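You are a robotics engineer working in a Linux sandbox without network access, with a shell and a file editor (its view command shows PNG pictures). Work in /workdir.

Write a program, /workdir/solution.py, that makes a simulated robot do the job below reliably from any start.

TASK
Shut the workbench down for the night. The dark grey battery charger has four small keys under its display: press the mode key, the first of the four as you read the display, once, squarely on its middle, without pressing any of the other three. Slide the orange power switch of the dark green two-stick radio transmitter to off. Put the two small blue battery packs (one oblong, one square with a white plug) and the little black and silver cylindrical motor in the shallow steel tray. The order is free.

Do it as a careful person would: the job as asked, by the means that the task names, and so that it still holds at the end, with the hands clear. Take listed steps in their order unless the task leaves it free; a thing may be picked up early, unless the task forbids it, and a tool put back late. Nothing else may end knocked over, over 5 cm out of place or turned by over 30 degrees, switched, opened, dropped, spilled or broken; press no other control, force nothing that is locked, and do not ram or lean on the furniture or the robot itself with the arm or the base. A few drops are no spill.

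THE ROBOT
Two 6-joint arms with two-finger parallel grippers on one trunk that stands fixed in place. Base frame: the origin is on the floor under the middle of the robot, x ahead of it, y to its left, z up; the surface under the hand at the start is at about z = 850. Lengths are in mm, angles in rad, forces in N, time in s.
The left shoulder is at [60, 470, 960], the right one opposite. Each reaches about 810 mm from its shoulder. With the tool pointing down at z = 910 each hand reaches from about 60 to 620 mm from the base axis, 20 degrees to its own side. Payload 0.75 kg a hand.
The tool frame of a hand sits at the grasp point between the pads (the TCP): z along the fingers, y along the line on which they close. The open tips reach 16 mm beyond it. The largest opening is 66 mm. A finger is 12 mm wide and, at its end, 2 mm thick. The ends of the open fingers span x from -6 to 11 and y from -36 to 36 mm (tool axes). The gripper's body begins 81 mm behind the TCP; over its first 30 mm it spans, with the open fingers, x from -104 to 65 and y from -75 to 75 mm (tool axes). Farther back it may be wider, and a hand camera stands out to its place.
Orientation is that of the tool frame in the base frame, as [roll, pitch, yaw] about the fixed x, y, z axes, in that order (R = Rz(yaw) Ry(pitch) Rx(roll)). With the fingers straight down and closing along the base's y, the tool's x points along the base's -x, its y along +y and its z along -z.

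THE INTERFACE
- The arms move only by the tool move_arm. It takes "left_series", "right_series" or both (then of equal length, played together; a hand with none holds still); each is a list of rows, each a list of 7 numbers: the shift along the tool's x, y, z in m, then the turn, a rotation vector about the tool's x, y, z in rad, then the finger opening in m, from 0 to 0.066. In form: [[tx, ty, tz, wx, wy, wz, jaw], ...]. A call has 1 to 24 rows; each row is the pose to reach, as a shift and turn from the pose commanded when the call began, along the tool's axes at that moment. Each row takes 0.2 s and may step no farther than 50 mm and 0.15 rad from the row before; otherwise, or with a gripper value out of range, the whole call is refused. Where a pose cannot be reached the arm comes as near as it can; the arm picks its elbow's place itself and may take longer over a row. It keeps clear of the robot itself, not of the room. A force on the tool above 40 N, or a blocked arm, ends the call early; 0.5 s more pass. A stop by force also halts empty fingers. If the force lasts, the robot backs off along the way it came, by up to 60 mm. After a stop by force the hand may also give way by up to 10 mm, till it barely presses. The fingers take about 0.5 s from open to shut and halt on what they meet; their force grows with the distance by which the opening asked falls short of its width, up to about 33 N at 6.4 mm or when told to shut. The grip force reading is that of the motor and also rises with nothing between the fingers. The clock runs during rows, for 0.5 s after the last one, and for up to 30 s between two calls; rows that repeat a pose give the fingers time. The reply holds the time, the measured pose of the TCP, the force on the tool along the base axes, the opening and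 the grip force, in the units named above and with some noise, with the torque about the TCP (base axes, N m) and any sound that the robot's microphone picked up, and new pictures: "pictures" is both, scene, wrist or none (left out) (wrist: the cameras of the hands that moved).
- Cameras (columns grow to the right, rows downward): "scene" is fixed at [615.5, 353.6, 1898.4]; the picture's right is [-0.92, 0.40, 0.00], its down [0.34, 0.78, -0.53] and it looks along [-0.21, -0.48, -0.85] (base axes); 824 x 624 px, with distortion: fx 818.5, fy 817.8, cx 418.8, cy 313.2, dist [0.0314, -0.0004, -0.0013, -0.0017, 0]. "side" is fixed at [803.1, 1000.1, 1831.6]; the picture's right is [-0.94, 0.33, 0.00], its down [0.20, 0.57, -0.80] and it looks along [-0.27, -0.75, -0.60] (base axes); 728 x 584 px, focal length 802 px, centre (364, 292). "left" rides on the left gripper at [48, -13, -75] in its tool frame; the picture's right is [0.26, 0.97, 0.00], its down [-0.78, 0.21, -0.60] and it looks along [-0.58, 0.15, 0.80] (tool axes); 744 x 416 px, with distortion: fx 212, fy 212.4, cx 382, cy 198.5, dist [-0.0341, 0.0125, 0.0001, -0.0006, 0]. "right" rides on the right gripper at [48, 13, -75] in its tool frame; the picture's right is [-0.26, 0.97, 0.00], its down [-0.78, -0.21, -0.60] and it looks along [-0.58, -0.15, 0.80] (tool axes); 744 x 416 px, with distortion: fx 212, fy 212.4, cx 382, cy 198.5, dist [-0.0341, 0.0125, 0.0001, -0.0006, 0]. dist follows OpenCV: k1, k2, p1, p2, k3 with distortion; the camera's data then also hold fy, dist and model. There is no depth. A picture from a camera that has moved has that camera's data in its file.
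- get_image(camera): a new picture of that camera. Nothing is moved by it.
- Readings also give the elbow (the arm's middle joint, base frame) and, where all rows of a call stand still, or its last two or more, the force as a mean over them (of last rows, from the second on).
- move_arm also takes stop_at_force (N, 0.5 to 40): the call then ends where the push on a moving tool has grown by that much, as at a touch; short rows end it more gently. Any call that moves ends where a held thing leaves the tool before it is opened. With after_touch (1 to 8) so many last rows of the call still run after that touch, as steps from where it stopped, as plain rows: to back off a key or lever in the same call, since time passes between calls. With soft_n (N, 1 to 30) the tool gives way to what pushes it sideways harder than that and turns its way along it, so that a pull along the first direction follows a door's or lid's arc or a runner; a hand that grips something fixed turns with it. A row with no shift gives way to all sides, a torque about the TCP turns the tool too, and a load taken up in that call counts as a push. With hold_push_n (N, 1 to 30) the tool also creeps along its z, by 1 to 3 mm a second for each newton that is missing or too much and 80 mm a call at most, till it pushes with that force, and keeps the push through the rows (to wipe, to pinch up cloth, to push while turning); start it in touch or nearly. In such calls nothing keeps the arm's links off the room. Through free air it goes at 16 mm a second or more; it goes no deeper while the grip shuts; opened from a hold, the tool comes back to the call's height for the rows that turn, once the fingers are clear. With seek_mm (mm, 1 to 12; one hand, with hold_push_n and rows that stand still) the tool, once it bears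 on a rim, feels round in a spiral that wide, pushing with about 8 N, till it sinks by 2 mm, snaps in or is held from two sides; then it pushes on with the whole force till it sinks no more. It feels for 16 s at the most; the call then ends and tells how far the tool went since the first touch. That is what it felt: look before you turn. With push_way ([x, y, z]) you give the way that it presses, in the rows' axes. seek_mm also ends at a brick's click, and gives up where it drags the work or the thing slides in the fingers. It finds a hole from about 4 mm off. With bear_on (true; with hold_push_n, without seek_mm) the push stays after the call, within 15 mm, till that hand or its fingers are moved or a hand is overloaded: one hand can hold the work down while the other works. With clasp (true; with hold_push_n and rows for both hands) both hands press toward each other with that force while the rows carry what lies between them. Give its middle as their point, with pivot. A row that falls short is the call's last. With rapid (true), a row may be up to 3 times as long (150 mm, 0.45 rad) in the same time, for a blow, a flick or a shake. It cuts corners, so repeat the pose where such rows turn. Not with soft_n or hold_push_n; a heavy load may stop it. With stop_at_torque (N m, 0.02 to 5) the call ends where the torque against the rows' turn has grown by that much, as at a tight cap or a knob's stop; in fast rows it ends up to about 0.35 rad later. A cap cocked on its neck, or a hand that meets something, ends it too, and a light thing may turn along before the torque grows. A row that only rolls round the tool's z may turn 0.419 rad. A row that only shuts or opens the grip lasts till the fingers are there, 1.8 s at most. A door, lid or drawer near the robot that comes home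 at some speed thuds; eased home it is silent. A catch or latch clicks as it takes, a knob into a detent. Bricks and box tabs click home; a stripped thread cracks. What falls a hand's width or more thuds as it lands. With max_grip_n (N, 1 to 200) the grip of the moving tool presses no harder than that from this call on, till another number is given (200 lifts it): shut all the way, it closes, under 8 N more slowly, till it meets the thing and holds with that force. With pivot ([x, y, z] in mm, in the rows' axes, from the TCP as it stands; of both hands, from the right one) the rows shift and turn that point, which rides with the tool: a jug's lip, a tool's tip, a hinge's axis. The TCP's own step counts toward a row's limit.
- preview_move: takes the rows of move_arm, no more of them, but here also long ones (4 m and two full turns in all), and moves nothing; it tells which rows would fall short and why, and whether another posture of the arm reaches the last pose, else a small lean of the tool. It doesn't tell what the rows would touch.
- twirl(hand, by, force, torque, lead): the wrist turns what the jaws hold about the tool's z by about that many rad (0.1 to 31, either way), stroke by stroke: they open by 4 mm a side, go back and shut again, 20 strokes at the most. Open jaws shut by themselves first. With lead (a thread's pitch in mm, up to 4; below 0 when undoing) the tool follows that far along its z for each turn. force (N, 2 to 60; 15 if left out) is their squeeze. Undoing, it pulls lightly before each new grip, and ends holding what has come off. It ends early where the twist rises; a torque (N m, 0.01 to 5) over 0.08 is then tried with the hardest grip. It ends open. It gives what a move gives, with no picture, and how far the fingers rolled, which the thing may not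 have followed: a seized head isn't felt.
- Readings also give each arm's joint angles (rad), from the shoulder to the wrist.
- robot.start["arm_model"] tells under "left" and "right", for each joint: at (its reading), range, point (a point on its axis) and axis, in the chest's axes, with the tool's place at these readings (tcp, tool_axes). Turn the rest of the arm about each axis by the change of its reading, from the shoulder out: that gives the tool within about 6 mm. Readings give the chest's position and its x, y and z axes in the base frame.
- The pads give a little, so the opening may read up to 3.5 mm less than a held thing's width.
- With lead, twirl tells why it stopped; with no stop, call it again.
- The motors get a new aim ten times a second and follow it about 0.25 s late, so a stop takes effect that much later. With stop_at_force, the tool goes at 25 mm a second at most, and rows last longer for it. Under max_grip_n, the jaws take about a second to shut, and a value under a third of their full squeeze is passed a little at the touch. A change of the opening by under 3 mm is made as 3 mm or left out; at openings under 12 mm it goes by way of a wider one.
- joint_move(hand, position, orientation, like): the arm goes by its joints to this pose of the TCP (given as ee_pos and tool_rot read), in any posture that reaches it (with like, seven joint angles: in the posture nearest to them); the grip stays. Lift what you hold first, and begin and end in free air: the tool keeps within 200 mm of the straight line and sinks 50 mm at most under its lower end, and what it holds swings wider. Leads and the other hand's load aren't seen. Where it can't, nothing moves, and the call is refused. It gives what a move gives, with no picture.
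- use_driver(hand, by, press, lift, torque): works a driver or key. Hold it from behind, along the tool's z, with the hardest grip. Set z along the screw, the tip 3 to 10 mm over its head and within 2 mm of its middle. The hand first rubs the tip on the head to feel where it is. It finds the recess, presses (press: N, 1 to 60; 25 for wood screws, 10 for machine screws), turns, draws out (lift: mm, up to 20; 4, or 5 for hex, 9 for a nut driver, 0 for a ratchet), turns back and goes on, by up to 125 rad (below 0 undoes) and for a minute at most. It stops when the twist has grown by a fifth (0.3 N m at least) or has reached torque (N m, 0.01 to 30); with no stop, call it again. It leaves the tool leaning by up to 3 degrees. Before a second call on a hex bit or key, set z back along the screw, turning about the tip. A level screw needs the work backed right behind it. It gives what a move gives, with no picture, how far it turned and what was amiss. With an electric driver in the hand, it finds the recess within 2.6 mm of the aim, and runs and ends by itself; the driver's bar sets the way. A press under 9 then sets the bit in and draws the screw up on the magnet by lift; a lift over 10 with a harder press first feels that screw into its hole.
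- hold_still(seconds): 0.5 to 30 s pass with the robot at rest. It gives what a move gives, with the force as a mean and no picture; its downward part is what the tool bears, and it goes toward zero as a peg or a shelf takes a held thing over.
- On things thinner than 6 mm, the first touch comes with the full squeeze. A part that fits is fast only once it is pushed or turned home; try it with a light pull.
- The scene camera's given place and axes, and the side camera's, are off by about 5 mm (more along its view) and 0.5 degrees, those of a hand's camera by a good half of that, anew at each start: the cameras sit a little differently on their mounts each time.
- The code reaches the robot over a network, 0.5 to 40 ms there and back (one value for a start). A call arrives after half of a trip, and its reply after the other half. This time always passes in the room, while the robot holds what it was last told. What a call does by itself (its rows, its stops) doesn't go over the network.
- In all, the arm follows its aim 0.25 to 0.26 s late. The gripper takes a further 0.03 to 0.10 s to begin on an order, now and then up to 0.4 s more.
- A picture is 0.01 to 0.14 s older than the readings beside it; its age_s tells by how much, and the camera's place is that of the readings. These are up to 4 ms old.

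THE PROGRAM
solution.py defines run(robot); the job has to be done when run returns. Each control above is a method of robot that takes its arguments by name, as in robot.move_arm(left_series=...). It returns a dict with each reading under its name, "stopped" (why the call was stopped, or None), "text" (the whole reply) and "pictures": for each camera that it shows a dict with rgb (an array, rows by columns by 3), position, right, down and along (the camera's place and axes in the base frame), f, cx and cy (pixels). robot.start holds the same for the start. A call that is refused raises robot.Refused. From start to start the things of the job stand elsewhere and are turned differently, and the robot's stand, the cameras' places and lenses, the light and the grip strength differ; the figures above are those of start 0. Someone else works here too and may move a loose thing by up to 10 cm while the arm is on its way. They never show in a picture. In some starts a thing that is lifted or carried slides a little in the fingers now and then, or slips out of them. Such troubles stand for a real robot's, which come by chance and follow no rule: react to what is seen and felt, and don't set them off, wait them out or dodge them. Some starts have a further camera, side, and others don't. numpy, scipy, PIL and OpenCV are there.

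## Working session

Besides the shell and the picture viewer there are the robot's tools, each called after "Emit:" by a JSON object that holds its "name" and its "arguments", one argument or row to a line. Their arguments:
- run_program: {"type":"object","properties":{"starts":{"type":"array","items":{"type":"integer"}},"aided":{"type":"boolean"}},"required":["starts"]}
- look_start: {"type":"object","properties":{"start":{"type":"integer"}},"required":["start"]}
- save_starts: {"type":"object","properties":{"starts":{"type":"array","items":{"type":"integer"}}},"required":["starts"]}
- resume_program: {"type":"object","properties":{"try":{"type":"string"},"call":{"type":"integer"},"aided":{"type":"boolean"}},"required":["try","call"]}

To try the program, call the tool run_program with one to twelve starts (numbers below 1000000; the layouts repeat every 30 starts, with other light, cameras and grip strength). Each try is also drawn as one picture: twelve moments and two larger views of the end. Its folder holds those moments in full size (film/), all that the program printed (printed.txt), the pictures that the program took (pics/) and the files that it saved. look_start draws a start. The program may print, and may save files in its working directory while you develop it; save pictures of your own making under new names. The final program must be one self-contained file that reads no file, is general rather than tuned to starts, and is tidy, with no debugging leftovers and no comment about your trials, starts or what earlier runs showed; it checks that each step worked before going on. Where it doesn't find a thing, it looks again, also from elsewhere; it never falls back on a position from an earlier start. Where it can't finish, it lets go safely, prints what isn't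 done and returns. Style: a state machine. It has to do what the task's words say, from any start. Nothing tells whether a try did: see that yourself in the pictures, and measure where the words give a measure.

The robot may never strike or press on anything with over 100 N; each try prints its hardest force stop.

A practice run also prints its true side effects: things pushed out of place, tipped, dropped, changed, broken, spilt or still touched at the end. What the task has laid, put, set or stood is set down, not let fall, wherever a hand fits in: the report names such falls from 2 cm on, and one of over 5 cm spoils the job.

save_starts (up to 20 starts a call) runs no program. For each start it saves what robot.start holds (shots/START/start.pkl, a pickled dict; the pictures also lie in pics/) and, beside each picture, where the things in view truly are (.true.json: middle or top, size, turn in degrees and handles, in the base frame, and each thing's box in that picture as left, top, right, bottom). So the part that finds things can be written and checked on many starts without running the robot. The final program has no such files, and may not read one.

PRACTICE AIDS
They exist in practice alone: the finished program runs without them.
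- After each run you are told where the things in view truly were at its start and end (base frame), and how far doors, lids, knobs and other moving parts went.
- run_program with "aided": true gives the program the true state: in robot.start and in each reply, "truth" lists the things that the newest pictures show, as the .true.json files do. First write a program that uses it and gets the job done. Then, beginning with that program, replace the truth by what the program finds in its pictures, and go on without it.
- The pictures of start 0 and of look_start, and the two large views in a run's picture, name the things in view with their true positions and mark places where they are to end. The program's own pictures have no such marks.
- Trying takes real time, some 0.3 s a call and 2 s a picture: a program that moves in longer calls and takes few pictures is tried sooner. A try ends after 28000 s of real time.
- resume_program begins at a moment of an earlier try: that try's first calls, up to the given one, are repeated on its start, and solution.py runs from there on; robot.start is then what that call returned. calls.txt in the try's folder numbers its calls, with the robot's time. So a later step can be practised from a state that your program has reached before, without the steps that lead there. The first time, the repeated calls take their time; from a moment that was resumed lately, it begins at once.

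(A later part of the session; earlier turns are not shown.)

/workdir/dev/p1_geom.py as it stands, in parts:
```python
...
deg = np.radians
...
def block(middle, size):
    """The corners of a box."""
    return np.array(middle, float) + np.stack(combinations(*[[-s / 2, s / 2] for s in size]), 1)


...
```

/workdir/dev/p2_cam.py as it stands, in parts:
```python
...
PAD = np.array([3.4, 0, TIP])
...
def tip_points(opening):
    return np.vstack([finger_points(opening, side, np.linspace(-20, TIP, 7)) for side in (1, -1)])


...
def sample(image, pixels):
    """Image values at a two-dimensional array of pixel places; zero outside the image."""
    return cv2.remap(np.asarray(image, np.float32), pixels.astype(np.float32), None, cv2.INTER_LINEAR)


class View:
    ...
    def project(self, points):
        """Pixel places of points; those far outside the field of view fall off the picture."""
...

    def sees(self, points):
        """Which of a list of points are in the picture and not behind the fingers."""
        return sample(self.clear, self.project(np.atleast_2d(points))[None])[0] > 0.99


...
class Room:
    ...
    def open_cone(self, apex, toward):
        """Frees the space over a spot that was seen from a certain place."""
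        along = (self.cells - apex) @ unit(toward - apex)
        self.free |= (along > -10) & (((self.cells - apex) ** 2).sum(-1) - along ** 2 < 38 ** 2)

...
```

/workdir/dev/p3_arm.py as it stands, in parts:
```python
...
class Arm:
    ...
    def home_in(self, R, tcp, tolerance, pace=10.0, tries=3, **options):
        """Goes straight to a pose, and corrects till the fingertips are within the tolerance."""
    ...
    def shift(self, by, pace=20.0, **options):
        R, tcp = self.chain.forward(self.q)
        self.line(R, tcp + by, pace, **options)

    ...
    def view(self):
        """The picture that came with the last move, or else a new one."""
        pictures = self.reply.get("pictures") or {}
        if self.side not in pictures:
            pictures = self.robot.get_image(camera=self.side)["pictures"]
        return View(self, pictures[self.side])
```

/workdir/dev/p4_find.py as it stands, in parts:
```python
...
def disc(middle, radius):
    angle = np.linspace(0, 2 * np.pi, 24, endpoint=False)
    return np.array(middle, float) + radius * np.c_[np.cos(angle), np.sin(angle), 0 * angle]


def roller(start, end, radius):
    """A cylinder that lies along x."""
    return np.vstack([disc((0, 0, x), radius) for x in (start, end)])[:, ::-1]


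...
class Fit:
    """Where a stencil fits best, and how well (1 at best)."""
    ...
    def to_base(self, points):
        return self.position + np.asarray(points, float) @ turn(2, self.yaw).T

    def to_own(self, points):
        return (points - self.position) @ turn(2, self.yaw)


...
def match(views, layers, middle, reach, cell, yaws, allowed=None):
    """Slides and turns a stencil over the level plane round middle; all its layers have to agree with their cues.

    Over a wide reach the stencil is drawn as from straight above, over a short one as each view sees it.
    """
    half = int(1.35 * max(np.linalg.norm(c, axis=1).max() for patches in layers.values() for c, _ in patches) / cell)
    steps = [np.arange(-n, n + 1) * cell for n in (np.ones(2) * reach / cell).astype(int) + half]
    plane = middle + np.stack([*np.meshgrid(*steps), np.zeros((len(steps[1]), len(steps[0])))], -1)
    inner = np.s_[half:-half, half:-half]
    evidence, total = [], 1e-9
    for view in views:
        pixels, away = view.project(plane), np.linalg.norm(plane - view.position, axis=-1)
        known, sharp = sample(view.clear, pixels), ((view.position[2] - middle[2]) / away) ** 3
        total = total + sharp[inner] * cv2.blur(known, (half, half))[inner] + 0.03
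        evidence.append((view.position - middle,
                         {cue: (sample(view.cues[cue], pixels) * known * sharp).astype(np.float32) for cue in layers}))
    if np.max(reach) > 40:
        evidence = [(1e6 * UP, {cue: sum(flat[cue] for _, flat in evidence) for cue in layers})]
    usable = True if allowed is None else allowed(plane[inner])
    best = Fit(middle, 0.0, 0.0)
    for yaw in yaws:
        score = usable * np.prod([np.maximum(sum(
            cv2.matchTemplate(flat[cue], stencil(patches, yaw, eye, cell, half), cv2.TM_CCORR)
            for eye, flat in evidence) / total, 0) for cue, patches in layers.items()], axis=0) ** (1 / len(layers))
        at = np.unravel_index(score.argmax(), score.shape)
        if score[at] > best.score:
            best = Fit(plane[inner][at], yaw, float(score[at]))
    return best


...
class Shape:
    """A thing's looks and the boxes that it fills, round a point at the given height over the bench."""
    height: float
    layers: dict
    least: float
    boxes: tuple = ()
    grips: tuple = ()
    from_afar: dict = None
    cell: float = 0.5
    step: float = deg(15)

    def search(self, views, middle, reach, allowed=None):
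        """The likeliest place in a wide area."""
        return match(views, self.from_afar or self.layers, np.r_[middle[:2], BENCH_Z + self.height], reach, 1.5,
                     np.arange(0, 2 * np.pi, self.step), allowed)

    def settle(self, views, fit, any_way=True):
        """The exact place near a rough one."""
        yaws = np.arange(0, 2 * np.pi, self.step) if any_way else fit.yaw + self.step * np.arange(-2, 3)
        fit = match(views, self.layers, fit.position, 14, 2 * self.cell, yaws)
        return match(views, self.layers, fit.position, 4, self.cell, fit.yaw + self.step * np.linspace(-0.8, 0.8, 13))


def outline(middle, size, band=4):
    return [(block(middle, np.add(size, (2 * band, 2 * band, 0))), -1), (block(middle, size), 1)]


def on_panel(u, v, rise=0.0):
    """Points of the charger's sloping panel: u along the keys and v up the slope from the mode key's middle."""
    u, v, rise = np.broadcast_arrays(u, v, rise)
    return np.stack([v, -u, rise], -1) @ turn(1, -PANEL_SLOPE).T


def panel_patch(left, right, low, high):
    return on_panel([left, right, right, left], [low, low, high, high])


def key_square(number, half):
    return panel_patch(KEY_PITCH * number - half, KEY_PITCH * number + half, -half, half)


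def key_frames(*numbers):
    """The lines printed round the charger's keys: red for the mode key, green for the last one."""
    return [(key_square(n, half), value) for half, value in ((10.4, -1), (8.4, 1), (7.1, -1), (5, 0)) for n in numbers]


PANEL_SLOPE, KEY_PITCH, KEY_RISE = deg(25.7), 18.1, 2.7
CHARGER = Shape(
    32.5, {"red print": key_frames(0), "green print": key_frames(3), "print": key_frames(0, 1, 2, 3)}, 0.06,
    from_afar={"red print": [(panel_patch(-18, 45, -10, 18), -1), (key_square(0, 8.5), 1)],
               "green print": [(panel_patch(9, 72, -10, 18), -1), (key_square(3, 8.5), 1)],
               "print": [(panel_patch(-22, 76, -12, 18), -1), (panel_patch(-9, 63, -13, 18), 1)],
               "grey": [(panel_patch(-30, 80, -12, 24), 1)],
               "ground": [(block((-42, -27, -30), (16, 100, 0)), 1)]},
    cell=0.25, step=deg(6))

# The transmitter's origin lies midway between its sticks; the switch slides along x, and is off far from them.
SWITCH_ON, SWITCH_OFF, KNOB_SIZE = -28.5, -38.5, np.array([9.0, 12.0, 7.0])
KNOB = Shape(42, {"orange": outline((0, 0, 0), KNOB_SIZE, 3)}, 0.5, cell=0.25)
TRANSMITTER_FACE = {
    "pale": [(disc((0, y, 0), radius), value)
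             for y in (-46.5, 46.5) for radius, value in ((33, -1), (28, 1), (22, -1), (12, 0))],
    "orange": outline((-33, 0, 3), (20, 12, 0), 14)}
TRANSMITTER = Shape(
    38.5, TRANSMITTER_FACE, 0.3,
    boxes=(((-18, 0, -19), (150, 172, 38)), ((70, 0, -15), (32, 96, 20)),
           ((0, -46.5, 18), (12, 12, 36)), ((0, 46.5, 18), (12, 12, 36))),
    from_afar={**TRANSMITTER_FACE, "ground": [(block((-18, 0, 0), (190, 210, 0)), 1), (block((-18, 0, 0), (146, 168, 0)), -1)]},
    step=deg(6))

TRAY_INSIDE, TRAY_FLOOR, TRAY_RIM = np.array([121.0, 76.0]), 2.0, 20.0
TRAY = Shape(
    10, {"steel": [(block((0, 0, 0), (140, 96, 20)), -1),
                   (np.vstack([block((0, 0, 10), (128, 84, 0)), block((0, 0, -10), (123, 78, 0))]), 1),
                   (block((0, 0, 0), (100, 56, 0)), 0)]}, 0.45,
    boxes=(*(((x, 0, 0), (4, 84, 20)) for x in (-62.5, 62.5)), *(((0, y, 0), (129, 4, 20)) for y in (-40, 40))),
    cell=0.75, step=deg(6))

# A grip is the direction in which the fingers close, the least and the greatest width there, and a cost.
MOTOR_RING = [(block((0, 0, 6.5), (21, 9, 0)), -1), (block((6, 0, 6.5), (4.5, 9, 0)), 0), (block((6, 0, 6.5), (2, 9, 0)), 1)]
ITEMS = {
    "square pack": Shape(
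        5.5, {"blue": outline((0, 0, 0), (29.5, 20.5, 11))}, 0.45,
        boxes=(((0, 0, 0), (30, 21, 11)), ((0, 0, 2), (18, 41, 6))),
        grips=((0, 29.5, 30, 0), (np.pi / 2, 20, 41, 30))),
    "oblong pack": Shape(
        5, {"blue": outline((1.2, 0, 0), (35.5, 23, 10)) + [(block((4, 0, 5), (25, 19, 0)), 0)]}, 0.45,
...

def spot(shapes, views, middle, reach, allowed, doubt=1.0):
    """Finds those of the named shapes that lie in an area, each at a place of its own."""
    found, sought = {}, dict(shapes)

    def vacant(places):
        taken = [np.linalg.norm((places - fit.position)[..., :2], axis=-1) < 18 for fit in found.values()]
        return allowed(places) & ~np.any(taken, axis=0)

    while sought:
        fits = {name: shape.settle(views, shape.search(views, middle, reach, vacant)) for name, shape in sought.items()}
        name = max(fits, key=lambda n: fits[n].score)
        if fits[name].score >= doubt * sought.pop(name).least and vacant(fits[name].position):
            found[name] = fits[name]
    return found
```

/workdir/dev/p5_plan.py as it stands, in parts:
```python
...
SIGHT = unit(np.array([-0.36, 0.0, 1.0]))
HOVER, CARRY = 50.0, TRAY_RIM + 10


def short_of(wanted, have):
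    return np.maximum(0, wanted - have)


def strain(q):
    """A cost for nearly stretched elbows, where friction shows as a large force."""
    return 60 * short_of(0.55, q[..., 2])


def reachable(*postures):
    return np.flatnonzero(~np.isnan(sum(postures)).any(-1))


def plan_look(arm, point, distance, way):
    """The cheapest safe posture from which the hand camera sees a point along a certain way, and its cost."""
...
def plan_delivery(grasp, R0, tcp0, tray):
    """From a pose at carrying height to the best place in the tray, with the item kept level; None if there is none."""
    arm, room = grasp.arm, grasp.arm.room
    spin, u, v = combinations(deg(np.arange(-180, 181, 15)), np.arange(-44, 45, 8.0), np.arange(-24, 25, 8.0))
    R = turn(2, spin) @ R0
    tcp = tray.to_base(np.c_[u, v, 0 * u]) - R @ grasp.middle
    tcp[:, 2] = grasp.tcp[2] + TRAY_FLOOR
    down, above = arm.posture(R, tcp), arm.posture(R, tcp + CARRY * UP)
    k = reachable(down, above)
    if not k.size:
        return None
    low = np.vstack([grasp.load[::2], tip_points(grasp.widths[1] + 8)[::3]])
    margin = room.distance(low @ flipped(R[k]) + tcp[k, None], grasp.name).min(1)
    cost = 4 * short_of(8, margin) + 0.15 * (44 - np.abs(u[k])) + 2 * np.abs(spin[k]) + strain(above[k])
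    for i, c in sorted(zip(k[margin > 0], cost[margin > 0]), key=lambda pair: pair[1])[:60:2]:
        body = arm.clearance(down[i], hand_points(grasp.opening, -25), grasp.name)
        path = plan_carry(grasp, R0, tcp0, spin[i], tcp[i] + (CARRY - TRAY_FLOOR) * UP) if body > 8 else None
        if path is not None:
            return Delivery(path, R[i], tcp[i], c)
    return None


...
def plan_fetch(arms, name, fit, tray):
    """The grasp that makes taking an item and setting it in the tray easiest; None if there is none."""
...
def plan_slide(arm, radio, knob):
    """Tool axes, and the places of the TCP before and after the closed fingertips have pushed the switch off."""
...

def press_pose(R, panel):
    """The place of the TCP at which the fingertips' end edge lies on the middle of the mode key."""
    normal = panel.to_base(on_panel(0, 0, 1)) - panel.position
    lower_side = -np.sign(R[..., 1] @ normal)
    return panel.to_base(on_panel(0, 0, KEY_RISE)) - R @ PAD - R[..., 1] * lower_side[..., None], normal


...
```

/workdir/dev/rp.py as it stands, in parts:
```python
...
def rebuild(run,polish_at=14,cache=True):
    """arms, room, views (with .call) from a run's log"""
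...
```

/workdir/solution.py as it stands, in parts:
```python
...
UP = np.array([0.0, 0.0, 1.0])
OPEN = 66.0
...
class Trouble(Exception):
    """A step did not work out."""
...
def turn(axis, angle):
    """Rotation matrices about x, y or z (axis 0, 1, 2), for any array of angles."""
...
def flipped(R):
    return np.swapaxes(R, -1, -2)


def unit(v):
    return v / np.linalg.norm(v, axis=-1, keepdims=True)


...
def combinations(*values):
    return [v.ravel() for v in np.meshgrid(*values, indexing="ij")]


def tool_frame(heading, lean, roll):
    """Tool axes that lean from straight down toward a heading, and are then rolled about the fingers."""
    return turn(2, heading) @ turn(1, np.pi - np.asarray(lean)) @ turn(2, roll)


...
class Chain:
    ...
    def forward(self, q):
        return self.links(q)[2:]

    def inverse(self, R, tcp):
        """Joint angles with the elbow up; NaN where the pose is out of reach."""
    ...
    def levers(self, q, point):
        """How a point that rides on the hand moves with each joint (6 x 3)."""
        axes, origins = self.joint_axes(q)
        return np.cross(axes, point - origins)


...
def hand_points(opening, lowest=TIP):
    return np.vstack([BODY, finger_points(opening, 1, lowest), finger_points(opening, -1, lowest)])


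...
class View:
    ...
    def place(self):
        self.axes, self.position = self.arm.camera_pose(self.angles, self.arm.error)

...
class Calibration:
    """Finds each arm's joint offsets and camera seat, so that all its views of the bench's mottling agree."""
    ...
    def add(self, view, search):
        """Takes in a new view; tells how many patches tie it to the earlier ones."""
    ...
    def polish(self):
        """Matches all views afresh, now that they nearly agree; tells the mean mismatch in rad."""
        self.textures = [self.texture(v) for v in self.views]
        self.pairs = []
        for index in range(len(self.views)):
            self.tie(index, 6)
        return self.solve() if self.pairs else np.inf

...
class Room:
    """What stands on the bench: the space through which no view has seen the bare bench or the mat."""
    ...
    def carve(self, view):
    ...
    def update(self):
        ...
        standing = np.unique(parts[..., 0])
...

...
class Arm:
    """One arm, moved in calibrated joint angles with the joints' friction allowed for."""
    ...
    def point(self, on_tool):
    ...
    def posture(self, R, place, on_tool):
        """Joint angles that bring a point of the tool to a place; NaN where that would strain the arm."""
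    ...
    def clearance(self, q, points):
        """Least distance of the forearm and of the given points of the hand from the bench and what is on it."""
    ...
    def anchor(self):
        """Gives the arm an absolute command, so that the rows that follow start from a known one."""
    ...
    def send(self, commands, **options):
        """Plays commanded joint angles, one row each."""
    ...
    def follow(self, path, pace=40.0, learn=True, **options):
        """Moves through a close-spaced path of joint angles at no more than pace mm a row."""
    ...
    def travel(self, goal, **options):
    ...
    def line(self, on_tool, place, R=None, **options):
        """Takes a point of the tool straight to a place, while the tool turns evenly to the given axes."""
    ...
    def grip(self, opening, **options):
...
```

View /workdir/dev/out/z.png

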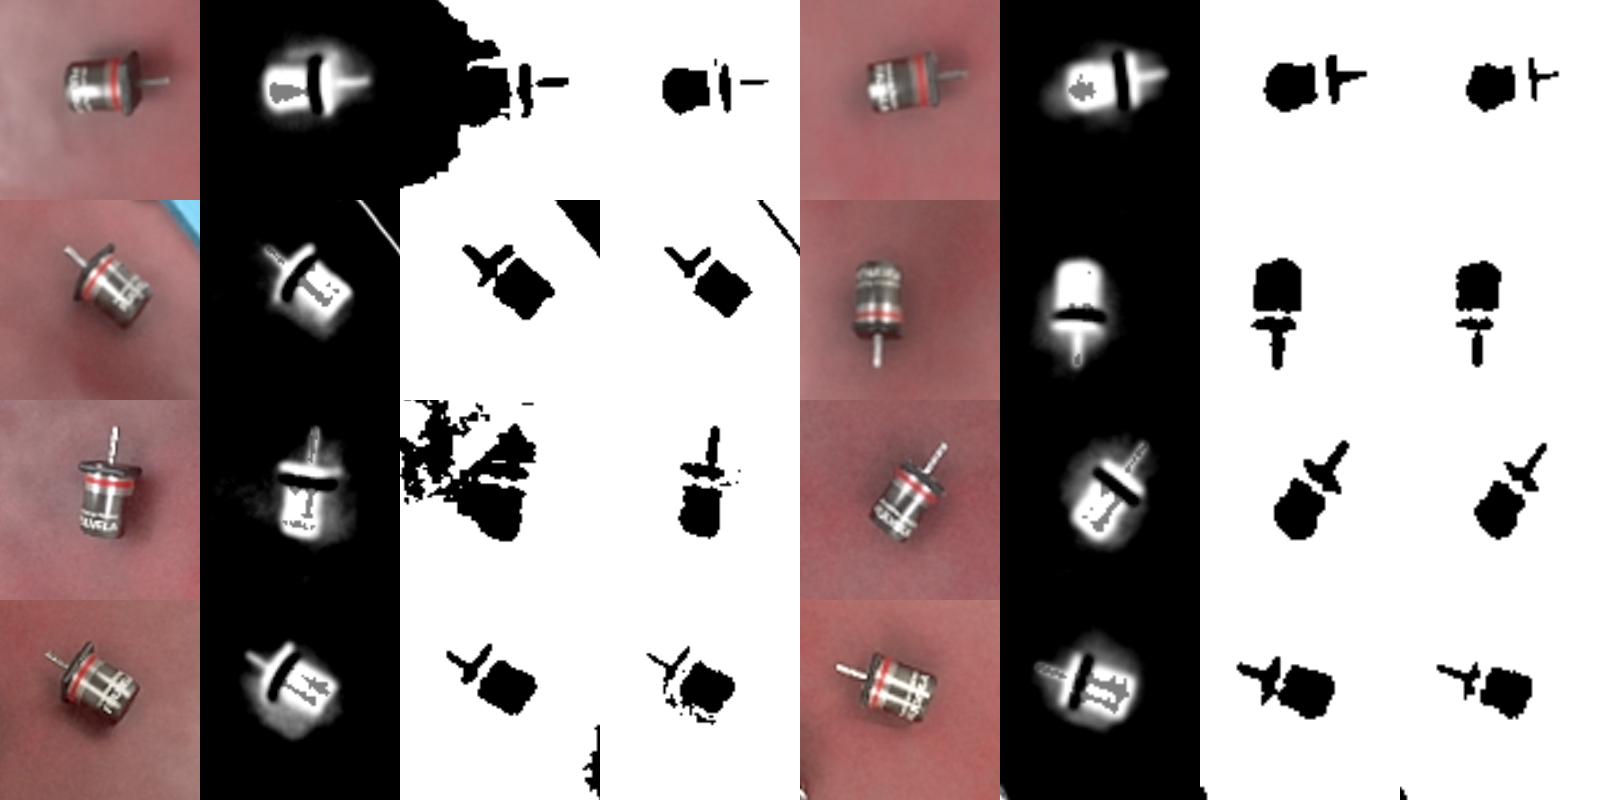

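```bash
cd /workdir/dev; python - <<'E'
s=open('p4_find.py').read()
s=s.replace('''    half = int(1.35 * max(np.linalg.norm(c, axis=1).max() for patches in layers.values() for c, _ in patches) / cell)''','''    half = int(1.35 * max(np.linalg.norm(c, axis=1).max() for _, patches in layers for c, _ in patches) / cell)
    cues = {cue for cue, _ in layers}''')
s=s.replace('''.astype(np.float32) for cue in layers}))''','''.astype(np.float32) for cue in cues}))''')
s=s.replace('''in evidence) for cue in layers})]''','''in evidence) for cue in cues})]''')
s=s.replace('''for cue, patches in layers.items()], axis=0)''','''for cue, patches in layers], axis=0)''')
s=s.replace('''    layers: dict
''','''    layers: list
''').replace("from_afar: dict = None","from_afar: list = None")
s=s.replace('''        """The exact place near a rough one."""
''','''        """The exact place near a rough one, from the views that show it largest."""
        views = sorted(views, key=lambda view: -view.sharpness(fit.position) * view.sees(fit.position)[0])[:4]
''')
s=s.replace('''        pixels, away = view.project(plane), np.linalg.norm(plane - view.position, axis=-1)
        known, sharp = sample(view.clear, pixels), ((view.position[2] - middle[2]) / away) ** 3
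''','''        pixels, sharp = view.project(plane), view.sharpness(plane)
        known = sample(view.clear, pixels)
''')
i=s.index('PANEL_SLOPE, KEY_PITCH'); j=s.index('def spot(')
s=s[:i]+'''PANEL_SLOPE, KEY_PITCH, KEY_RISE = deg(25.7), 18.1, 2.7
CHARGER = Shape(
    32.5, [("red print", key_frames(0)), ("green print", key_frames(3)), ("print", key_frames(0, 1, 2, 3))], 0.06,
    from_afar=[("red print", [(panel_patch(-18, 45, -10, 18), -1), (key_square(0, 8.5), 1)]),
               ("green print", [(panel_patch(9, 72, -10, 18), -1), (key_square(3, 8.5), 1)]),
               ("print", [(panel_patch(-22, 76, -12, 18), -1), (panel_patch(-9, 63, -13, 18), 1)]),
               ("grey", [(panel_patch(-30, 80, -12, 24), 1)]),
               ("ground", [(block((-42, -27, -30), (16, 100, 0)), 1)])],
    cell=0.25, step=deg(6))

# The transmitter's origin lies midway between its sticks; the switch slides along x, and is off far from them.
SWITCH_ON, SWITCH_OFF, KNOB_SIZE = -28.5, -38.5, np.array([9.0, 12.0, 7.0])
KNOB = Shape(42, [("orange", outline((0, 0, 0), KNOB_SIZE, 3))], 0.5, cell=0.25)
TRANSMITTER_FACE = [
    ("pale", [(disc((0, y, 0), radius), value)
              for y in (-46.5, 46.5) for radius, value in ((33, -1), (28, 1), (22, -1), (12, 0))]),
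    ("orange", outline((-33, 0, 3), (20, 12, 0), 14))]
TRANSMITTER = Shape(
    38.5, TRANSMITTER_FACE, 0.3,
    boxes=(((-18, 0, -19), (150, 172, 38)), ((70, 0, -15), (32, 96, 20)),
           ((0, -46.5, 18), (12, 12, 36)), ((0, 46.5, 18), (12, 12, 36))),
    from_afar=[*TRANSMITTER_FACE,
               ("ground", [(block((-18, 0, 0), (190, 210, 0)), 1), (block((-18, 0, 0), (146, 168, 0)), -1)])],
    step=deg(6))

TRAY_FLOOR, TRAY_RIM = 2.0, 20.0
TRAY = Shape(
    10, [("steel", [(block((0, 0, 0), (140, 96, 20)), -1),
                    (np.vstack([block((0, 0, 10), (128, 84, 0)), block((0, 0, -10), (123, 78, 0))]), 1),
                    (block((0, 0, 0), (100, 56, 0)), 0)])], 0.45,
    boxes=(*(((x, 0, 0), (4, 84, 20)) for x in (-62.5, 62.5)), *(((0, y, 0), (129, 4, 20)) for y in (-40, 40))),
    cell=0.75, step=deg(6))

# A grip is the direction in which the fingers close, the least and the greatest width there, and a cost.
MOTOR_RING = ("red", [(block((2, 0, 6.5), (15, 9, 0)), -1), (block((5.5, 0, 6.5), (5, 9, 0)), 0),
                      (block((5.5, 0, 6.5), (2, 9, 0)), 1)])
ITEMS = {
    "square pack": Shape(
        5.5, [("blue", outline((0, 0, 0), (29.5, 20.5, 11)))], 0.45,
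        boxes=(((0, 0, 0), (30, 21, 11)), ((0, 0, 2), (18, 41, 6))),
        grips=((0, 29.5, 30, 0), (np.pi / 2, 20, 41, 30))),
    "oblong pack": Shape(
        5, [("blue", outline((1.2, 0, 0), (35.5, 23, 10)) + [(block((4, 0, 5), (25, 19, 0)), 0)])], 0.45,
        boxes=(((0, 0, 0), (38, 23, 10)),),
        grips=((np.pi / 2, 23, 23, 0), (0, 38, 38, 8))),
    "motor": Shape(
        7.5, [("metal", [(roller(-15, 15, 11.5), -1), (roller(-10.5, 10.5, 7.5), 1), (block((5.5, 0, 4), (4.5, 15, 6)), 0)]),
              ("metal", [(block((17, 0, 0), (7, 14, 0)), -1), (roller(13, 21, 2.5), 0), (roller(13, 20, 1), 1)]),
              MOTOR_RING], 0.3,
        boxes=(((0, 0, 0), (21, 15, 15)), ((15, 0, 0), (10, 3, 3))),
        grips=((np.pi / 2, 14, 16, 0), (0, 20, 41, 40)),
        from_afar=[("metal", [(roller(-14.5, 14.5, 11.5), -1), (roller(-10.5, 10.5, 7.5), 1)]),
                   ("ground", [(roller(-22, 22, 17), 1), (roller(-13.5, 13.5, 10), 0)])]),
}
MOTOR_ON_STEEL = Shape(9.5, [MOTOR_RING, ("steel", [(block((5.5, 0, 3), (18, 24, 0)), 1)])], 0.3,
                       boxes=(((5.5, 0, 0), (34, 15, 15)),))


'''+s[j:]
open('p4_find.py','w').write(s)
s=open('p2_cam.py').read()
s=s.replace('''    def sees(self, points):''','''    def sharpness(self, points):
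        """How large level patches at these places show, compared with one right under the camera at 200 mm."""
        way = self.position - points
        return np.maximum(way[..., 2], 0) / np.linalg.norm(way, axis=-1) ** 3 * 200 ** 2

    def sees(self, points):''')
open('p2_cam.py','w').write(s)
E
cat > n2.py <<'E'
from rp import *
for run in ['006_start0','006_start2','006_start9','006_start19']:
    arms,room,V,TT,log,ST=rebuild(run); M=ITEMS['motor']
    P=np.array(TT['brushless motor']['centre']); near=sorted([v for v in V if v.sees(P)[0]],key=lambda v:np.linalg.norm(v.position-P))[:6]
    print(run,(TT['brushless motor']['yaw']+90)%360)
    for v in near:
        f=M.settle([v],Fit(np.r_[P[:2],857.5],0,0)); print('  %.0f %.2f %.0f'%(np.linalg.norm(v.position-P),f.score,np.degrees(f.yaw)),(f.position-P)[:2],end='')
    print()
E
python n2.py
```

```text
006_start0 175.0
  173 0.65 174 [-1.5 -4. ]  201 0.66 176 [-2. -4.]  211 0.42 173 [-1. -4.]  212 0.66 174 [-2.  -4.5]  362 0.53 4 [-13.   -1.5]  370 0.26 159 [-2.  -9.5]
006_start2 105.0
  165 0.56 107 [7.  1.5]  196 0.60 107 [7.5 2.5]  385 0.36 109 [7.5 3. ]  397 0.44 103 [6.5 2.5]  416 0.30 103 [4. 3.]  433 0.11 315 [5.5 5. ]
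006_start9 295.0
  171 0.56 292 [-1. -1.]  199 0.55 298 [-2.  -1.5]  359 0.23 12 [2.  1.5]  362 0.40 291 [ 0. -1.]  378 0.38 289 [ 1. -1.]  401 0.25 328 [2. 0.]
006_start19 101.0
  175 0.61 101 [3.  3.5]  201 0.49 103 [2.  2.5]  256 0.56 101 [2. 3.]  335 0.21 105 [1.5 3. ]  394 0.33 101 [3.  4.5]  400 0.27 129 [-1.5  3.5]
```

```bash
cd /workdir/dev; python - <<'E'
s=open('p4_find.py').read()
s=s.replace("(half, half))[inner] + 0.03","(half, half))[inner] + 0.008")
open('p4_find.py','w').write(s)
s=open('p5_plan.py').read()
i=s.index('def press_pose')
s=s[:i]+'''def key_normal(panel):
    return panel.to_base(on_panel(0, 0, 1)) - panel.position


def press_place(R, panel):
    """The place of the TCP at which the closed fingertips' foremost corner lies on the middle of the mode key."""
    slope = flipped(R) @ key_normal(panel)
    corner = PAD - np.clip(8 * slope, -1, 1) * [5, 1, 0]
    return panel.to_base(on_panel(0, 0, KEY_RISE)) - np.einsum("...ij,...j->...i", R, corner)


def plan_press(arm, panel):
    """Tool axes that meet the key as squarely as reach and surroundings allow, and their cost."""
    normal = key_normal(panel)
    R = tool_frame(*combinations(panel.yaw + deg(np.arange(-60, 61, 4)), deg(np.arange(20, 66, 2)),
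                                 deg(np.arange(-180, 180, 10))))
    R = R[np.abs(R[..., 0] @ normal) > 0.15]
    tcp = press_place(R, panel)
    stages = [arm.posture(R, tcp + out * normal - back * R[..., 2]) for out, back in ((0, 0), *KEY_APPROACH)]
    k = reachable(*stages)
    if not k.size:
        return None, np.inf
    gap = np.min([arm.clearance(q[k], hand_points(0, -30)) for q in stages], axis=0)
    tips = tip_points(0) @ flipped(R[k]) + tcp[k, None]
    next_key = panel.to_base(on_panel(KEY_PITCH - 5.8, np.linspace(-5, 5, 5), KEY_RISE))
    beside = np.linalg.norm(tips[:, :, None] - next_key, axis=-1).min((1, 2))
    cost = (np.degrees(np.arccos(-R[k, :, 2] @ normal)) + 2 * short_of(18, gap) + 2 * short_of(8, beside)
            + strain(stages[0][k]))
    return R[k[cost.argmin()]], cost.min()
'''
s=s.replace('''HOVER, CARRY = 50.0, TRAY_RIM + 10
''','''HOVER, CARRY = 50.0, TRAY_RIM + 10
# Stages on the way to the key: how far out along its normal, and how far back along the fingers.
KEY_APPROACH = ((14, 55), (14, 20), (10, 0))
''')
s=s.replace("0.15 * (44 - np.abs(u[k]))","0.3 * (44 - np.abs(u[k]))")
open('p5_plan.py','w').write(s)
E
cat > p6_job.py <<'E'


# ---------------------------------------------------------------------------------------------- the job

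# Place of the TCP, then heading, lean and roll in degrees, for the right hand; the left one mirrors them.
SURVEY = [(280, -330, 1110, 0, 0, 0), (300, -130, 1110, 50, 10, 30), (390, -30, 1115, 70, 25, 110),
          (520, -160, 1115, 20, 38, 145), (370, -290, 1150, -5, 25, 0), (430, -480, 1115, 30, 15, -60),
          (560, -330, 1120, 25, 42, -145)]
PARKED = (260, -600, 1130, -30, 0, 0)
NEAR_BENCH, FAR_BENCH = (np.array([420, -50]), (200, 520)), (np.array([700, -50]), (170, 520))
WAYS = [-UP, np.array([0.4, 0.4, -1]), np.array([0.4, -0.4, -1]), np.array([-0.3, 0, -1])]
SHAPES = {"tray": TRAY, "transmitter": TRANSMITTER, **ITEMS}
STIFFNESS = np.array([110.0, 110.0, 110.0, 30.0, 30.0, 30.0])
ATTEMPTS = 6


class Job:
    """The state machine: each state is a method that does one step, checks it, and returns the next state."""

    def __init__(self, robot):
        self.robot, self.room = robot, Room()
        self.arms = [Arm(robot, side, self.room) for side in ("right", "left")]
        self.calibration = Calibration(self.arms)
        self.arm = self.arms[0]
        self.fits = {}
        self.attempts = dict.fromkeys([*ITEMS, "switch", "key"], 0)
        self.done = set()
        self.task = self.grasp = self.delivery = self.plan = self.panel = None
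        self.holding = False

    def run(self):
        state = self.survey
        while state:
            try:
                state = state()
            except (Trouble, self.robot.Refused) as trouble:
                print(f"{self.task}: {trouble}")
                state = None if state == self.finish else self.choose if state == self.recover else self.recover
        left = [task for task in self.attempts if task not in self.done]
        print("Not done: " + ", ".join(left) if left else "The workbench is shut down.")

    # ------------------------------------------------------------------ moving and looking

    def station(self, x, y, z, heading, lean, roll, **options):
        mirror = 1 if self.arm.side == "right" else -1
        R = tool_frame(deg(heading * mirror), deg(lean), deg(roll * mirror))
        self.arm.travel(self.arm.chain.inverse(R, np.array([x, y * mirror, z])), **options)

    def use(self, arm):
        """Works with this arm from now on, with the other one out of the way."""
        if arm is not self.arm:
            self.station(*PARKED)
            self.arm = arm

    def glance(self):
        view = self.arm.view()
        self.calibration.add(view, 8)
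        self.room.carve(view)
        return view

    def look(self, point, distance, way, arms=None):
        """Brings a hand camera to bear on a point."""
        plans = [(*plan_look(arm, point, distance, way), arm) for arm in arms or self.arms]
        q, cost, arm = min(plans, key=lambda plan: plan[1] + 15 * (plan[2] is not self.arm))
        if np.isinf(cost):
            raise Trouble("no safe place to look from")
        self.use(arm)
        arm.jaw = OPEN
        arm.travel(q, pictures="wrist")
        return self.glance()

    def note(self, name, fit):
        self.fits[name] = fit
        self.room.note(name, fit, SHAPES[name].boxes)

    def in_tray(self, places, margin=0.0):
        return (np.abs(self.fits["tray"].to_own(places)[..., :2]) < TRAY_INSIDE / 2 + margin).all(-1)

    def open_to(self, name):
        """Where a thing may lie: not where another one is known to be."""
        def allowed(places):
            good = np.ones(places.shape[:-1], bool)
            if name in ITEMS:
                for other in self.fits.keys() & ITEMS.keys() - {name}:
                    good &= np.linalg.norm((places - self.fits[other].position)[..., :2], axis=-1) > 16
                if "transmitter" in self.fits:
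                    good &= (np.abs(self.fits["transmitter"].to_own(places)[..., :2] - [-18, 0]) > [75, 86]).any(-1)
                if "tray" in self.fits and name == "motor":
                    good &= ~self.in_tray(places, 6)
            return good
        return allowed

    def still_there(self, name, view):
        """Tells whether the view shows a thing about where it was, and notes its exact place."""
        old = self.fits[name]
        new = SHAPES[name].settle([view], old, any_way=False)
        same = (new.score > max(SHAPES[name].least, 0.72 * old.score)
                and np.linalg.norm(new.position - old.position) < 13)
        if same:
            self.note(name, new)
        return same

    def relocate(self, name):
        """Finds a thing in a close view: near its last place, or else wherever a new round of looks shows it."""
        for attempt, way in enumerate(WAYS):
            if attempt == 2 or name not in self.fits:
                self.take_stock(self.tour(8), [name])
            if name not in self.fits:
                continue
            for _ in range(2):
                last = self.fits[name].position
                view = self.look(last, 210, way)
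                fit = spot({name: SHAPES[name]}, [view], last, 150, self.open_to(name)).get(name)
                if fit is None:
                    break
                self.note(name, fit)
                if np.linalg.norm(fit.position - last) < 40:
                    self.room.update()
                    return view
        raise Trouble(f"the {name} is not to be seen")

    def tour(self, search):
        """Views of the whole bench from both hands."""
        views = []
        for arm in self.arms[::-1]:
            self.use(arm)
            arm.jaw = OPEN
            for station in SURVEY:
                self.station(*station, pictures="wrist")
                views.append(arm.view())
                self.calibration.add(views[-1], search)
        return views

    def take_stock(self, views, names):
        for group in (("tray", "transmitter"), ("square pack", "oblong pack"), ("motor",)):
            sought = {name: SHAPES[name] for name in group if name in names}
            for name, fit in spot(sought, views, *NEAR_BENCH, self.open_to(group[0]), doubt=0.4).items():
                self.note(name, fit)

    # ------------------------------------------------------------------ states: in general

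    def survey(self):
        self.task = "survey"
        for arm in self.arms:
            arm.anchor()
        views = self.tour(26)
        if self.calibration.polish() > 0.01:
            raise Trouble("the views of the bench don't agree")
        for view in views:
            self.room.carve(view)
        self.take_stock(views, SHAPES)
        self.panel = CHARGER.search(views, *FAR_BENCH)
        self.room.update()
        return self.choose

    def choose(self):
        waiting = [task for task, count in self.attempts.items() if task not in self.done and count < ATTEMPTS]
        if not waiting:
            return self.finish
        self.task = min(waiting, key=lambda task: self.attempts[task] // 3)
        self.attempts[self.task] += 1
        return {"switch": self.find_switch, "key": self.find_key}.get(self.task, self.find_item)

    def recover(self):
        """Lets go of what the hand still holds, low over where it is, and draws the hand back."""
        arm = self.arm
        if self.holding and arm.opening > 6:
            arm.shift((self.grasp.tcp[2] + TRAY_FLOOR - arm.point(np.zeros(3))[2]) * UP, 10, free=False)
            arm.grip(arm.opening + 8)
        self.holding = False
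        arm.follow(np.linspace(arm.q, arm.q - [0, 0.12, 0, 0, 0, 0], 8), 15)
        return self.choose

    def finish(self):
        self.station(*PARKED)

    # ------------------------------------------------------------------ states: packs and motor

    def find_item(self):
        self.relocate("tray")
        self.relocate(self.task)
        if self.in_tray(self.fits[self.task].position, -5):
            self.done.add(self.task)
            return self.choose
        return self.hover

    def hover(self):
        name, planned = self.task, self.fits[self.task]
        self.grasp = grasp = plan_fetch(self.arms, name, planned, self.fits["tray"])
        if grasp is None:
            self.look(planned.position, 200, WAYS[self.attempts[name] % len(WAYS)])
            raise Trouble("no clear way to take it to the tray")
        self.use(grasp.arm)
        self.arm.jaw = grasp.opening
        self.arm.travel(self.arm.posture(grasp.R, grasp.tcp - HOVER * grasp.R[:, 2]), pictures="wrist")
        if not self.still_there(name, self.glance()):
            raise Trouble("it is no longer where it was")
        now = self.fits[name]
        spin = turn(2, now.yaw - planned.yaw)
        grasp.R, grasp.tcp = spin @ grasp.R, now.position + spin @ (grasp.tcp - planned.position)
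        return self.take_hold

    def take_hold(self):
        arm, grasp = self.arm, self.grasp
        arm.home_in(grasp.R, grasp.tcp - 24 * grasp.R[:, 2], 2.0, pace=15)
        arm.line(grasp.R, grasp.tcp, 8, free=False, pictures="wrist")
        arm.grip(0)
        if not grasp.widths[0] - 4.5 < arm.opening < grasp.widths[1] + 2:
            width = arm.opening
            arm.grip(grasp.opening)
            raise Trouble(f"the fingers closed to {width:.0f} mm")
        self.holding = True
        arm.line(grasp.R, grasp.tcp + CARRY * UP, 10, pictures="wrist")
        return self.carry

    def carry(self):
        arm = self.arm
        for _ in range(4):
            R, tcp = arm.chain.forward(arm.q)
            tcp[2] = self.grasp.tcp[2] + CARRY
            self.delivery = plan_delivery(self.grasp, R, tcp, tray := self.fits["tray"])
            if self.delivery is None:
                break
            arm.follow(self.delivery.path, 22, pictures="wrist")
            view = arm.view()
            if self.still_there("tray", view):
                self.delivery.tcp += self.fits["tray"].position - tray.position
                return self.set_down
            fit = spot({"tray": TRAY}, [view], tray.position, 130, self.open_to("tray")).get("tray")
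            if fit is None:
                break
            self.note("tray", fit)
        raise Trouble("no way into the tray from here")

    def set_down(self):
        arm, R, tcp = self.arm, self.delivery.R, self.delivery.tcp
        arm.home_in(R, tcp + (CARRY - 6) * UP, 2.0)
        arm.line(R, tcp - UP, 7, free=False)
        if arm.opening < self.grasp.widths[0] - 6:
            raise Trouble("it is no longer between the fingers")
        arm.grip(arm.opening + 9)
        self.holding = False
        spin = R @ self.grasp.R.T
        old = self.fits[self.task]
        self.note(self.task, Fit(tcp + R @ self.grasp.middle, old.yaw + np.arctan2(spin[1, 0], spin[0, 0]), old.score))
        arm.line(R, tcp + CARRY * UP, 10)
        return self.check_tray

    def check_tray(self):
        view = self.look(self.fits["tray"].position, 190, -UP)
        shape = MOTOR_ON_STEEL if self.task == "motor" else ITEMS[self.task]
        fit = shape.settle([view], self.fits[self.task])
        print("check", fit)
        if fit.score < shape.least or not self.in_tray(fit.position, -5):
            raise Trouble("it is not to be seen in the tray")
        self.note(self.task, fit)
        self.done.add(self.task)
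        return self.choose

    # ------------------------------------------------------------------ states: transmitter

    def knob_place(self, view):
        radio = self.fits["transmitter"]
        knob = KNOB.settle([view], Fit(radio.to_base([-33, 0, 3.5]), radio.yaw, 0), any_way=False)
        print("knob", radio.to_own(knob.position), knob.score)
        if knob.score < KNOB.least:
            raise Trouble("the switch is not to be seen")
        return radio.to_own(knob.position)

    def find_switch(self):
        knob = self.knob_place(self.relocate("transmitter"))
        if knob[0] < SWITCH_OFF + 1.5:
            self.done.add("switch")
            return self.choose
        plans = [(*plan_slide(arm, self.fits["transmitter"], knob), arm) for arm in self.arms]
        self.plan, cost, arm = min(plans, key=lambda plan: plan[1])
        if np.isinf(cost):
            raise Trouble("it is out of reach")
        self.use(arm)
        return self.slide_switch

    def slide_switch(self):
        arm, planned = self.arm, self.fits["transmitter"]
        R, start, end = self.plan
        arm.travel(arm.posture(R, start + HOVER * UP), pictures="wrist")
        if not self.still_there("transmitter", self.glance()):
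            raise Trouble("the transmitter is no longer where it was")
        radio = self.fits["transmitter"]
        start, end = (radio.to_base(planned.to_own(place)) for place in (start, end))
        arm.grip(0)
        arm.home_in(R, start + 12 * UP, 1.5, pace=15)
        arm.home_in(R, start, 1.0, pace=6, pictures="wrist")
        arm.line(R, end + 4 * unit(end - start), 4, free=False, pictures="wrist")
        print("slide", radio.to_own(arm.point(np.zeros(3))) - radio.to_own(end))
        arm.line(R, start + 4 * UP, 10)
        arm.line(R, start + HOVER * UP, 20)
        return self.choose

    # ------------------------------------------------------------------ states: charger

    def sight_panel(self, view):
        """Finds the keys anew in a view, at the height at which their pattern has the right size."""
        fits = [CHARGER.settle([view], self.panel, any_way=False)]
        way = (fits[0].position - view.position) / (fits[0].position - view.position)[2]
        fits += [match([view], CHARGER.layers, fits[0].position + rise * way, 2, CHARGER.cell,
                       fits[0].yaw + deg(np.arange(-1, 1.1, 0.5))) for rise in np.arange(-6, 6.1, 0.75)]
        fit = max(fits, key=lambda f: f.score)
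        print("panel", fit)
        if fit.score < CHARGER.least:
            raise Trouble("the keys are not to be seen")
        self.panel = fit
        self.room.open_cone(fit.position, view.position)

    def find_key(self):
        arm = min(self.arms, key=lambda a: np.linalg.norm(a.chain.shoulder - self.panel.position))
        for distance, aside in ((280, 0.1), (210, -0.3), (180, 0)):
            view = self.look(self.panel.position, distance, turn(2, self.panel.yaw) @ [0.5, aside, -0.8], [arm])
            if distance > 250:
                self.panel = CHARGER.search([view], self.panel.position, 60)
                self.panel = CHARGER.settle([view], self.panel, any_way=False)
                self.room.open_cone(self.panel.position, view.position)
            else:
                self.sight_panel(view)
            self.room.update()
        self.plan, cost = plan_press(arm, self.panel)
        print("press cost", cost)
        if np.isinf(cost):
            raise Trouble("it is out of reach")
        return self.aim_at_key

    def aim_at_key(self):
        arm, R = self.arm, self.plan
        arm.grip(0)
        for stage, (out, back) in enumerate(KEY_APPROACH):
            tcp = press_place(R, self.panel) + out * key_normal(self.panel) - back * R[:, 2]
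            if stage == 0:
                arm.travel(arm.posture(R, tcp), pictures="wrist")
            else:
                arm.home_in(R, tcp, 1.5, pictures="wrist")
            self.sight_panel(arm.view())
        return self.press_key

    def press_key(self):
        arm, R, normal = self.arm, self.plan, key_normal(self.panel)
        tcp = press_place(R, self.panel)
        arm.home_in(R, tcp + 5 * normal, 0.7, pace=4, pictures="wrist")
        arm.line(R, tcp - normal, 2.5, free=False, pictures="wrist")
        touching, q = arm.sent, arm.q
        give = arm.chain.levers(q, arm.point(PAD)) @ -normal / 1000 / STIFFNESS
        for force in (2, 4, 6):
            arm.send(touching + np.outer([force - 1, force, force], give), pictures="wrist")
            print("press", force, (arm.point(np.zeros(3)) - tcp) @ turn(2, self.panel.yaw) @ turn(1, -PANEL_SLOPE))
        self.done.add("key")
        arm.send(touching + np.outer([3, 0], give))
        for out, back in KEY_APPROACH[::-1]:
            arm.line(R, tcp + out * normal - back * R[:, 2], 10, pictures="wrist")
        return self.choose


def run(robot):
    Job(robot).run()
E
sed -i 's/^TRAY_FLOOR, TRAY_RIM = 2.0, 20.0/TRAY_INSIDE, TRAY_FLOOR, TRAY_RIM = np.array([121.0, 76.0]), 2.0, 20.0/' p4_find.py
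cat > tail.py <<'E'


import pickle as _pk, time as _tm, traceback as _tb, builtins as _bi
np.set_printoptions(precision=1,suppress=True,linewidth=170)
STATE={'ev':[]}; _P=[]
def print(*a):
    _bi.print('[%d]'%(len(_P[0].log)-1),*a)
Fit.__repr__=lambda f:'%s %.0f %.2f'%(f.position,np.degrees(f.yaw),f.score)
class _Log:
    def __init__(s,robot): s._r=robot; s.start=robot.start; s.Refused=robot.Refused; s.log=[('start',{},robot.start)]
    def __getattr__(s,n):
        def f(**kw):
            r=getattr(s._r,n)(**kw); s.log.append((n,kw,r))
            if 'job' in STATE: STATE.setdefault('errs',{})[len(s.log)-1]=[a.error for a in STATE['job'].arms]
            if r.get('stopped'): print('STOP',r['stopped'][:200])
            for l in r['text'].split('\n'):
                if 'sound' in l or 'micro' in l or 'heard' in l: print(l[:200])
            return r
        return f
def _trace(name):
    f=getattr(Job,name)
    def g(s,*a,**k):
        STATE['ev'].append((len(_P[0].log)-1,name,s.task,dict(fits={n:(x.position,x.yaw,x.score) for n,x in s.fits.items()},panel=s.panel and (s.panel.position,s.panel.yaw,s.panel.score),plan=s.plan,err=[x.error for x in s.arms],grasp=s.grasp and (s.grasp.arm.side,s.grasp.R,s.grasp.tcp,s.grasp.cost),deliv=s.delivery and (s.delivery.R,s.delivery.tcp,s.delivery.cost))))
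        return f(s,*a,**k)
    setattr(Job,name,g)
for _n in 'survey choose recover finish find_item hover take_hold carry set_down check_tray find_switch slide_switch find_key aim_at_key press_key'.split():
    if hasattr(Job,_n): _trace(_n)
def run(robot):
    p=_Log(robot); _P[:]=[p]; t=_tm.process_time(); j=STATE['job']=Job(p)
    try: j.run()
    except Exception: print(_tb.format_exc()[-1200:])
    finally:
        del STATE['job']; STATE['err']=[a.error for a in j.arms]; STATE['free']=np.packbits(j.room.free)
        print('cpu %.0f'%(_tm.process_time()-t)); _pk.dump((p.log,STATE),open('log.pkl','wb'))
E
cat > mk <<'E'
#!/bin/sh
cd /workdir/dev; cat p[1-6]_*.py tail.py > ../solution.py; python -c "import ast;ast.parse(open('/workdir/solution.py').read())"
E
chmod +x mk; ./mk
```

```text
(no output)
```

Emit:
{"name": "run_program", "arguments": {
  "starts": [0],
  "aided": true
}}

```text
start 0: the program did not end by itself; ended at 1567 s after 446 calls; force stops 0; side effects: none; picture: runs/007_start0/film.png
truly, at the start (base frame, mm): charger mode key middle [759.0, -212.0, 883.0], slid to -0.0 (shut 0.0, open 1.0); radio power switch middle [406.0, 71.0, 892.0], slid to 10.0 (shut 0.0, open 10.0); flat battery pack middle [332.0, -319.0, 856.0], turned 83.0 degrees; steel parts tray top [420.0, -159.0, 852.0], turned -90.0 degrees; small battery pack middle [398.0, -51.0, 855.0], turned -146.0 degrees; brushless motor middle [403.0, -307.0, 858.0], turned 85.0 degrees; charger minus key middle [761.0, -230.0, 883.0], slid to -0.0 (shut 0.0, open 1.0); charger plus key middle [764.0, -248.0, 883.0], slid to -0.0 (shut 0.0, open 1.0); charger start key middle [766.0, -265.0, 883.0], slid to -0.0 (shut 0.0, open 1.0); steering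 tie rod middle [566.0, -332.0, 957.0], turned to -0.0 degrees (shut 0.0, open 30.0); front right wheel middle [581.0, -280.0, 966.0], turned to -0.0 degrees (shut 0.0, open 360.0); steel parts tray middle [420.0, -159.0, 860.0], turned -90.0 degrees; front left wheel middle [581.0, -382.0, 938.0], turned to -0.0 degrees (shut 0.0, open 360.0); pickup body shell middle [689.0, 455.0, 888.0], turned -90.0 degrees; cream pack balance plug middle [656.0, -276.0, 988.0], turned -35.0 degrees; balance wire middle [660.0, -293.0, 996.0]
truly, at the end (base frame, mm): charger mode key middle [759.0, -212.0, 883.0], slid to -0.0 (shut 0.0, open 1.0); radio power switch middle [394.0, 71.0, 892.0], slid to -0.0 (shut 0.0, open 10.0); flat battery pack middle [332.0, -319.0, 856.0], turned 83.0 degrees; steel parts tray top [420.0, -159.0, 852.0], turned -90.0 degrees; small battery pack middle [398.0, -51.0, 855.0], turned -146.0 degrees; brushless motor middle [403.0, -307.0, 858.0], turned 85.0 degrees; charger minus key middle [761.0, -230.0, 883.0], slid to -0.0 (shut 0.0, open 1.0); charger plus key middle [764.0, -248.0, 883.0], slid to -0.0 (shut 0.0, open 1.0); charger start key middle [766.0, -265.0, 883.0], slid to -0.0 (shut 0.0, open 1.0); steel parts tray middle [420.0, -159.0, 860.0], turned -90.0 degrees; front right wheel middle [581.0, -280.0, 966.0], turned to 0.0 degrees (shut 0.0, open 360.0); steering stick middle [432.0, 25.0, 913.0], turned to 0.0 degrees (shut 0.0, open 25.0); steering tie rod middle [566.0, -332.0, 957.0], turned to -0.0 degrees (shut 0.0, open 30.0); cream pack balance plug middle [656.0, -276.0, 988.0], turned -35.0 degrees; light kit lead middle [593.0, -285.0, 859.0], turned -90.0 degrees; battery strap middle [676.0, -269.0, 1005.0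], turned to 177.3 degrees (shut 0.0, open 180.0)
truly, parts that move: charger mode key slides from 0 (shut) to 1 (open) mm: -0 at the start, -0 to 1.2 on the way, -0 at the end; radio power switch slides from 0 (shut) to 10 (open) mm: 10 at the start, -0 to 10 on the way, -0 at the end; charger minus key slides from 0 (shut) to 1 (open) mm: -0 at the start, -0 to -0 on the way, -0 at the end; charger plus key slides from 0 (shut) to 1 (open) mm: -0 at the start, -0 to -0 on the way, -0 at the end; charger start key slides from 0 (shut) to 1 (open) mm: -0 at the start, -0 to -0 on the way, -0 at the end; steering tie rod turns from 0 (shut) to 30 (open) degrees: -0 at the start, -0 to -0 on the way, -0 at the end; front right wheel turns from 0 (shut) to 360 (open) degrees: -0 at the start, -0 to -0 on the way, 0 at the end; front left wheel turns from 0 (shut) to 360 (open) degrees: -0 at the start, -0 to -0 on the way, 0 at the end
[44] square pack: the tray is not to be seen
[70] square pack: the tray is not to be seen
[96] square pack: the tray is not to be seen
[123] oblong pack: the tray is not to be seen
[149] oblong pack: the tray is not to be seen
[175] oblong pack: the tray is not to be seen
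[201] motor: the tray is not to be seen
[227] motor: the tray is not to be seen
[253] motor: the tray is not to be seen
[255] knob [-28.5   0.1   3.5] 0.8422623334421384
[267] slide [-1.6  1.  -1.8]
[270] knob [-37.7  -0.1   3.5] 0.8254702526383073
[273] panel [ 756.5 -220.5  887. ] 8 0.19
[274] panel [ 757.3 -221.5  885.5] 9 0.22
[274] press cost 63.4074047531177
[276] panel [ 756.3 -221.2  884.8] 9 0.18
[279] panel [ 760.  -221.3  884. ] 7 0.26
[280] panel [ 759.5 -221.5  884. ] 8 0.36
[284] heard: click
[285] press 2 [ 0.3 -0.1 -1.5]
[286] press 4 [ 0.2 -0.2 -2. ]
[287] press 6 [ 0.1 -0.  -2.2]
[289] heard: click
[317] square pack: the tray is not to be seen
[343] square pack: the tray is not to be seen
[369] square pack: the tray is not to be seen
[395] oblong pack: the tray is not to be seen
[421] oblong pack: the tray is not to be seen
```

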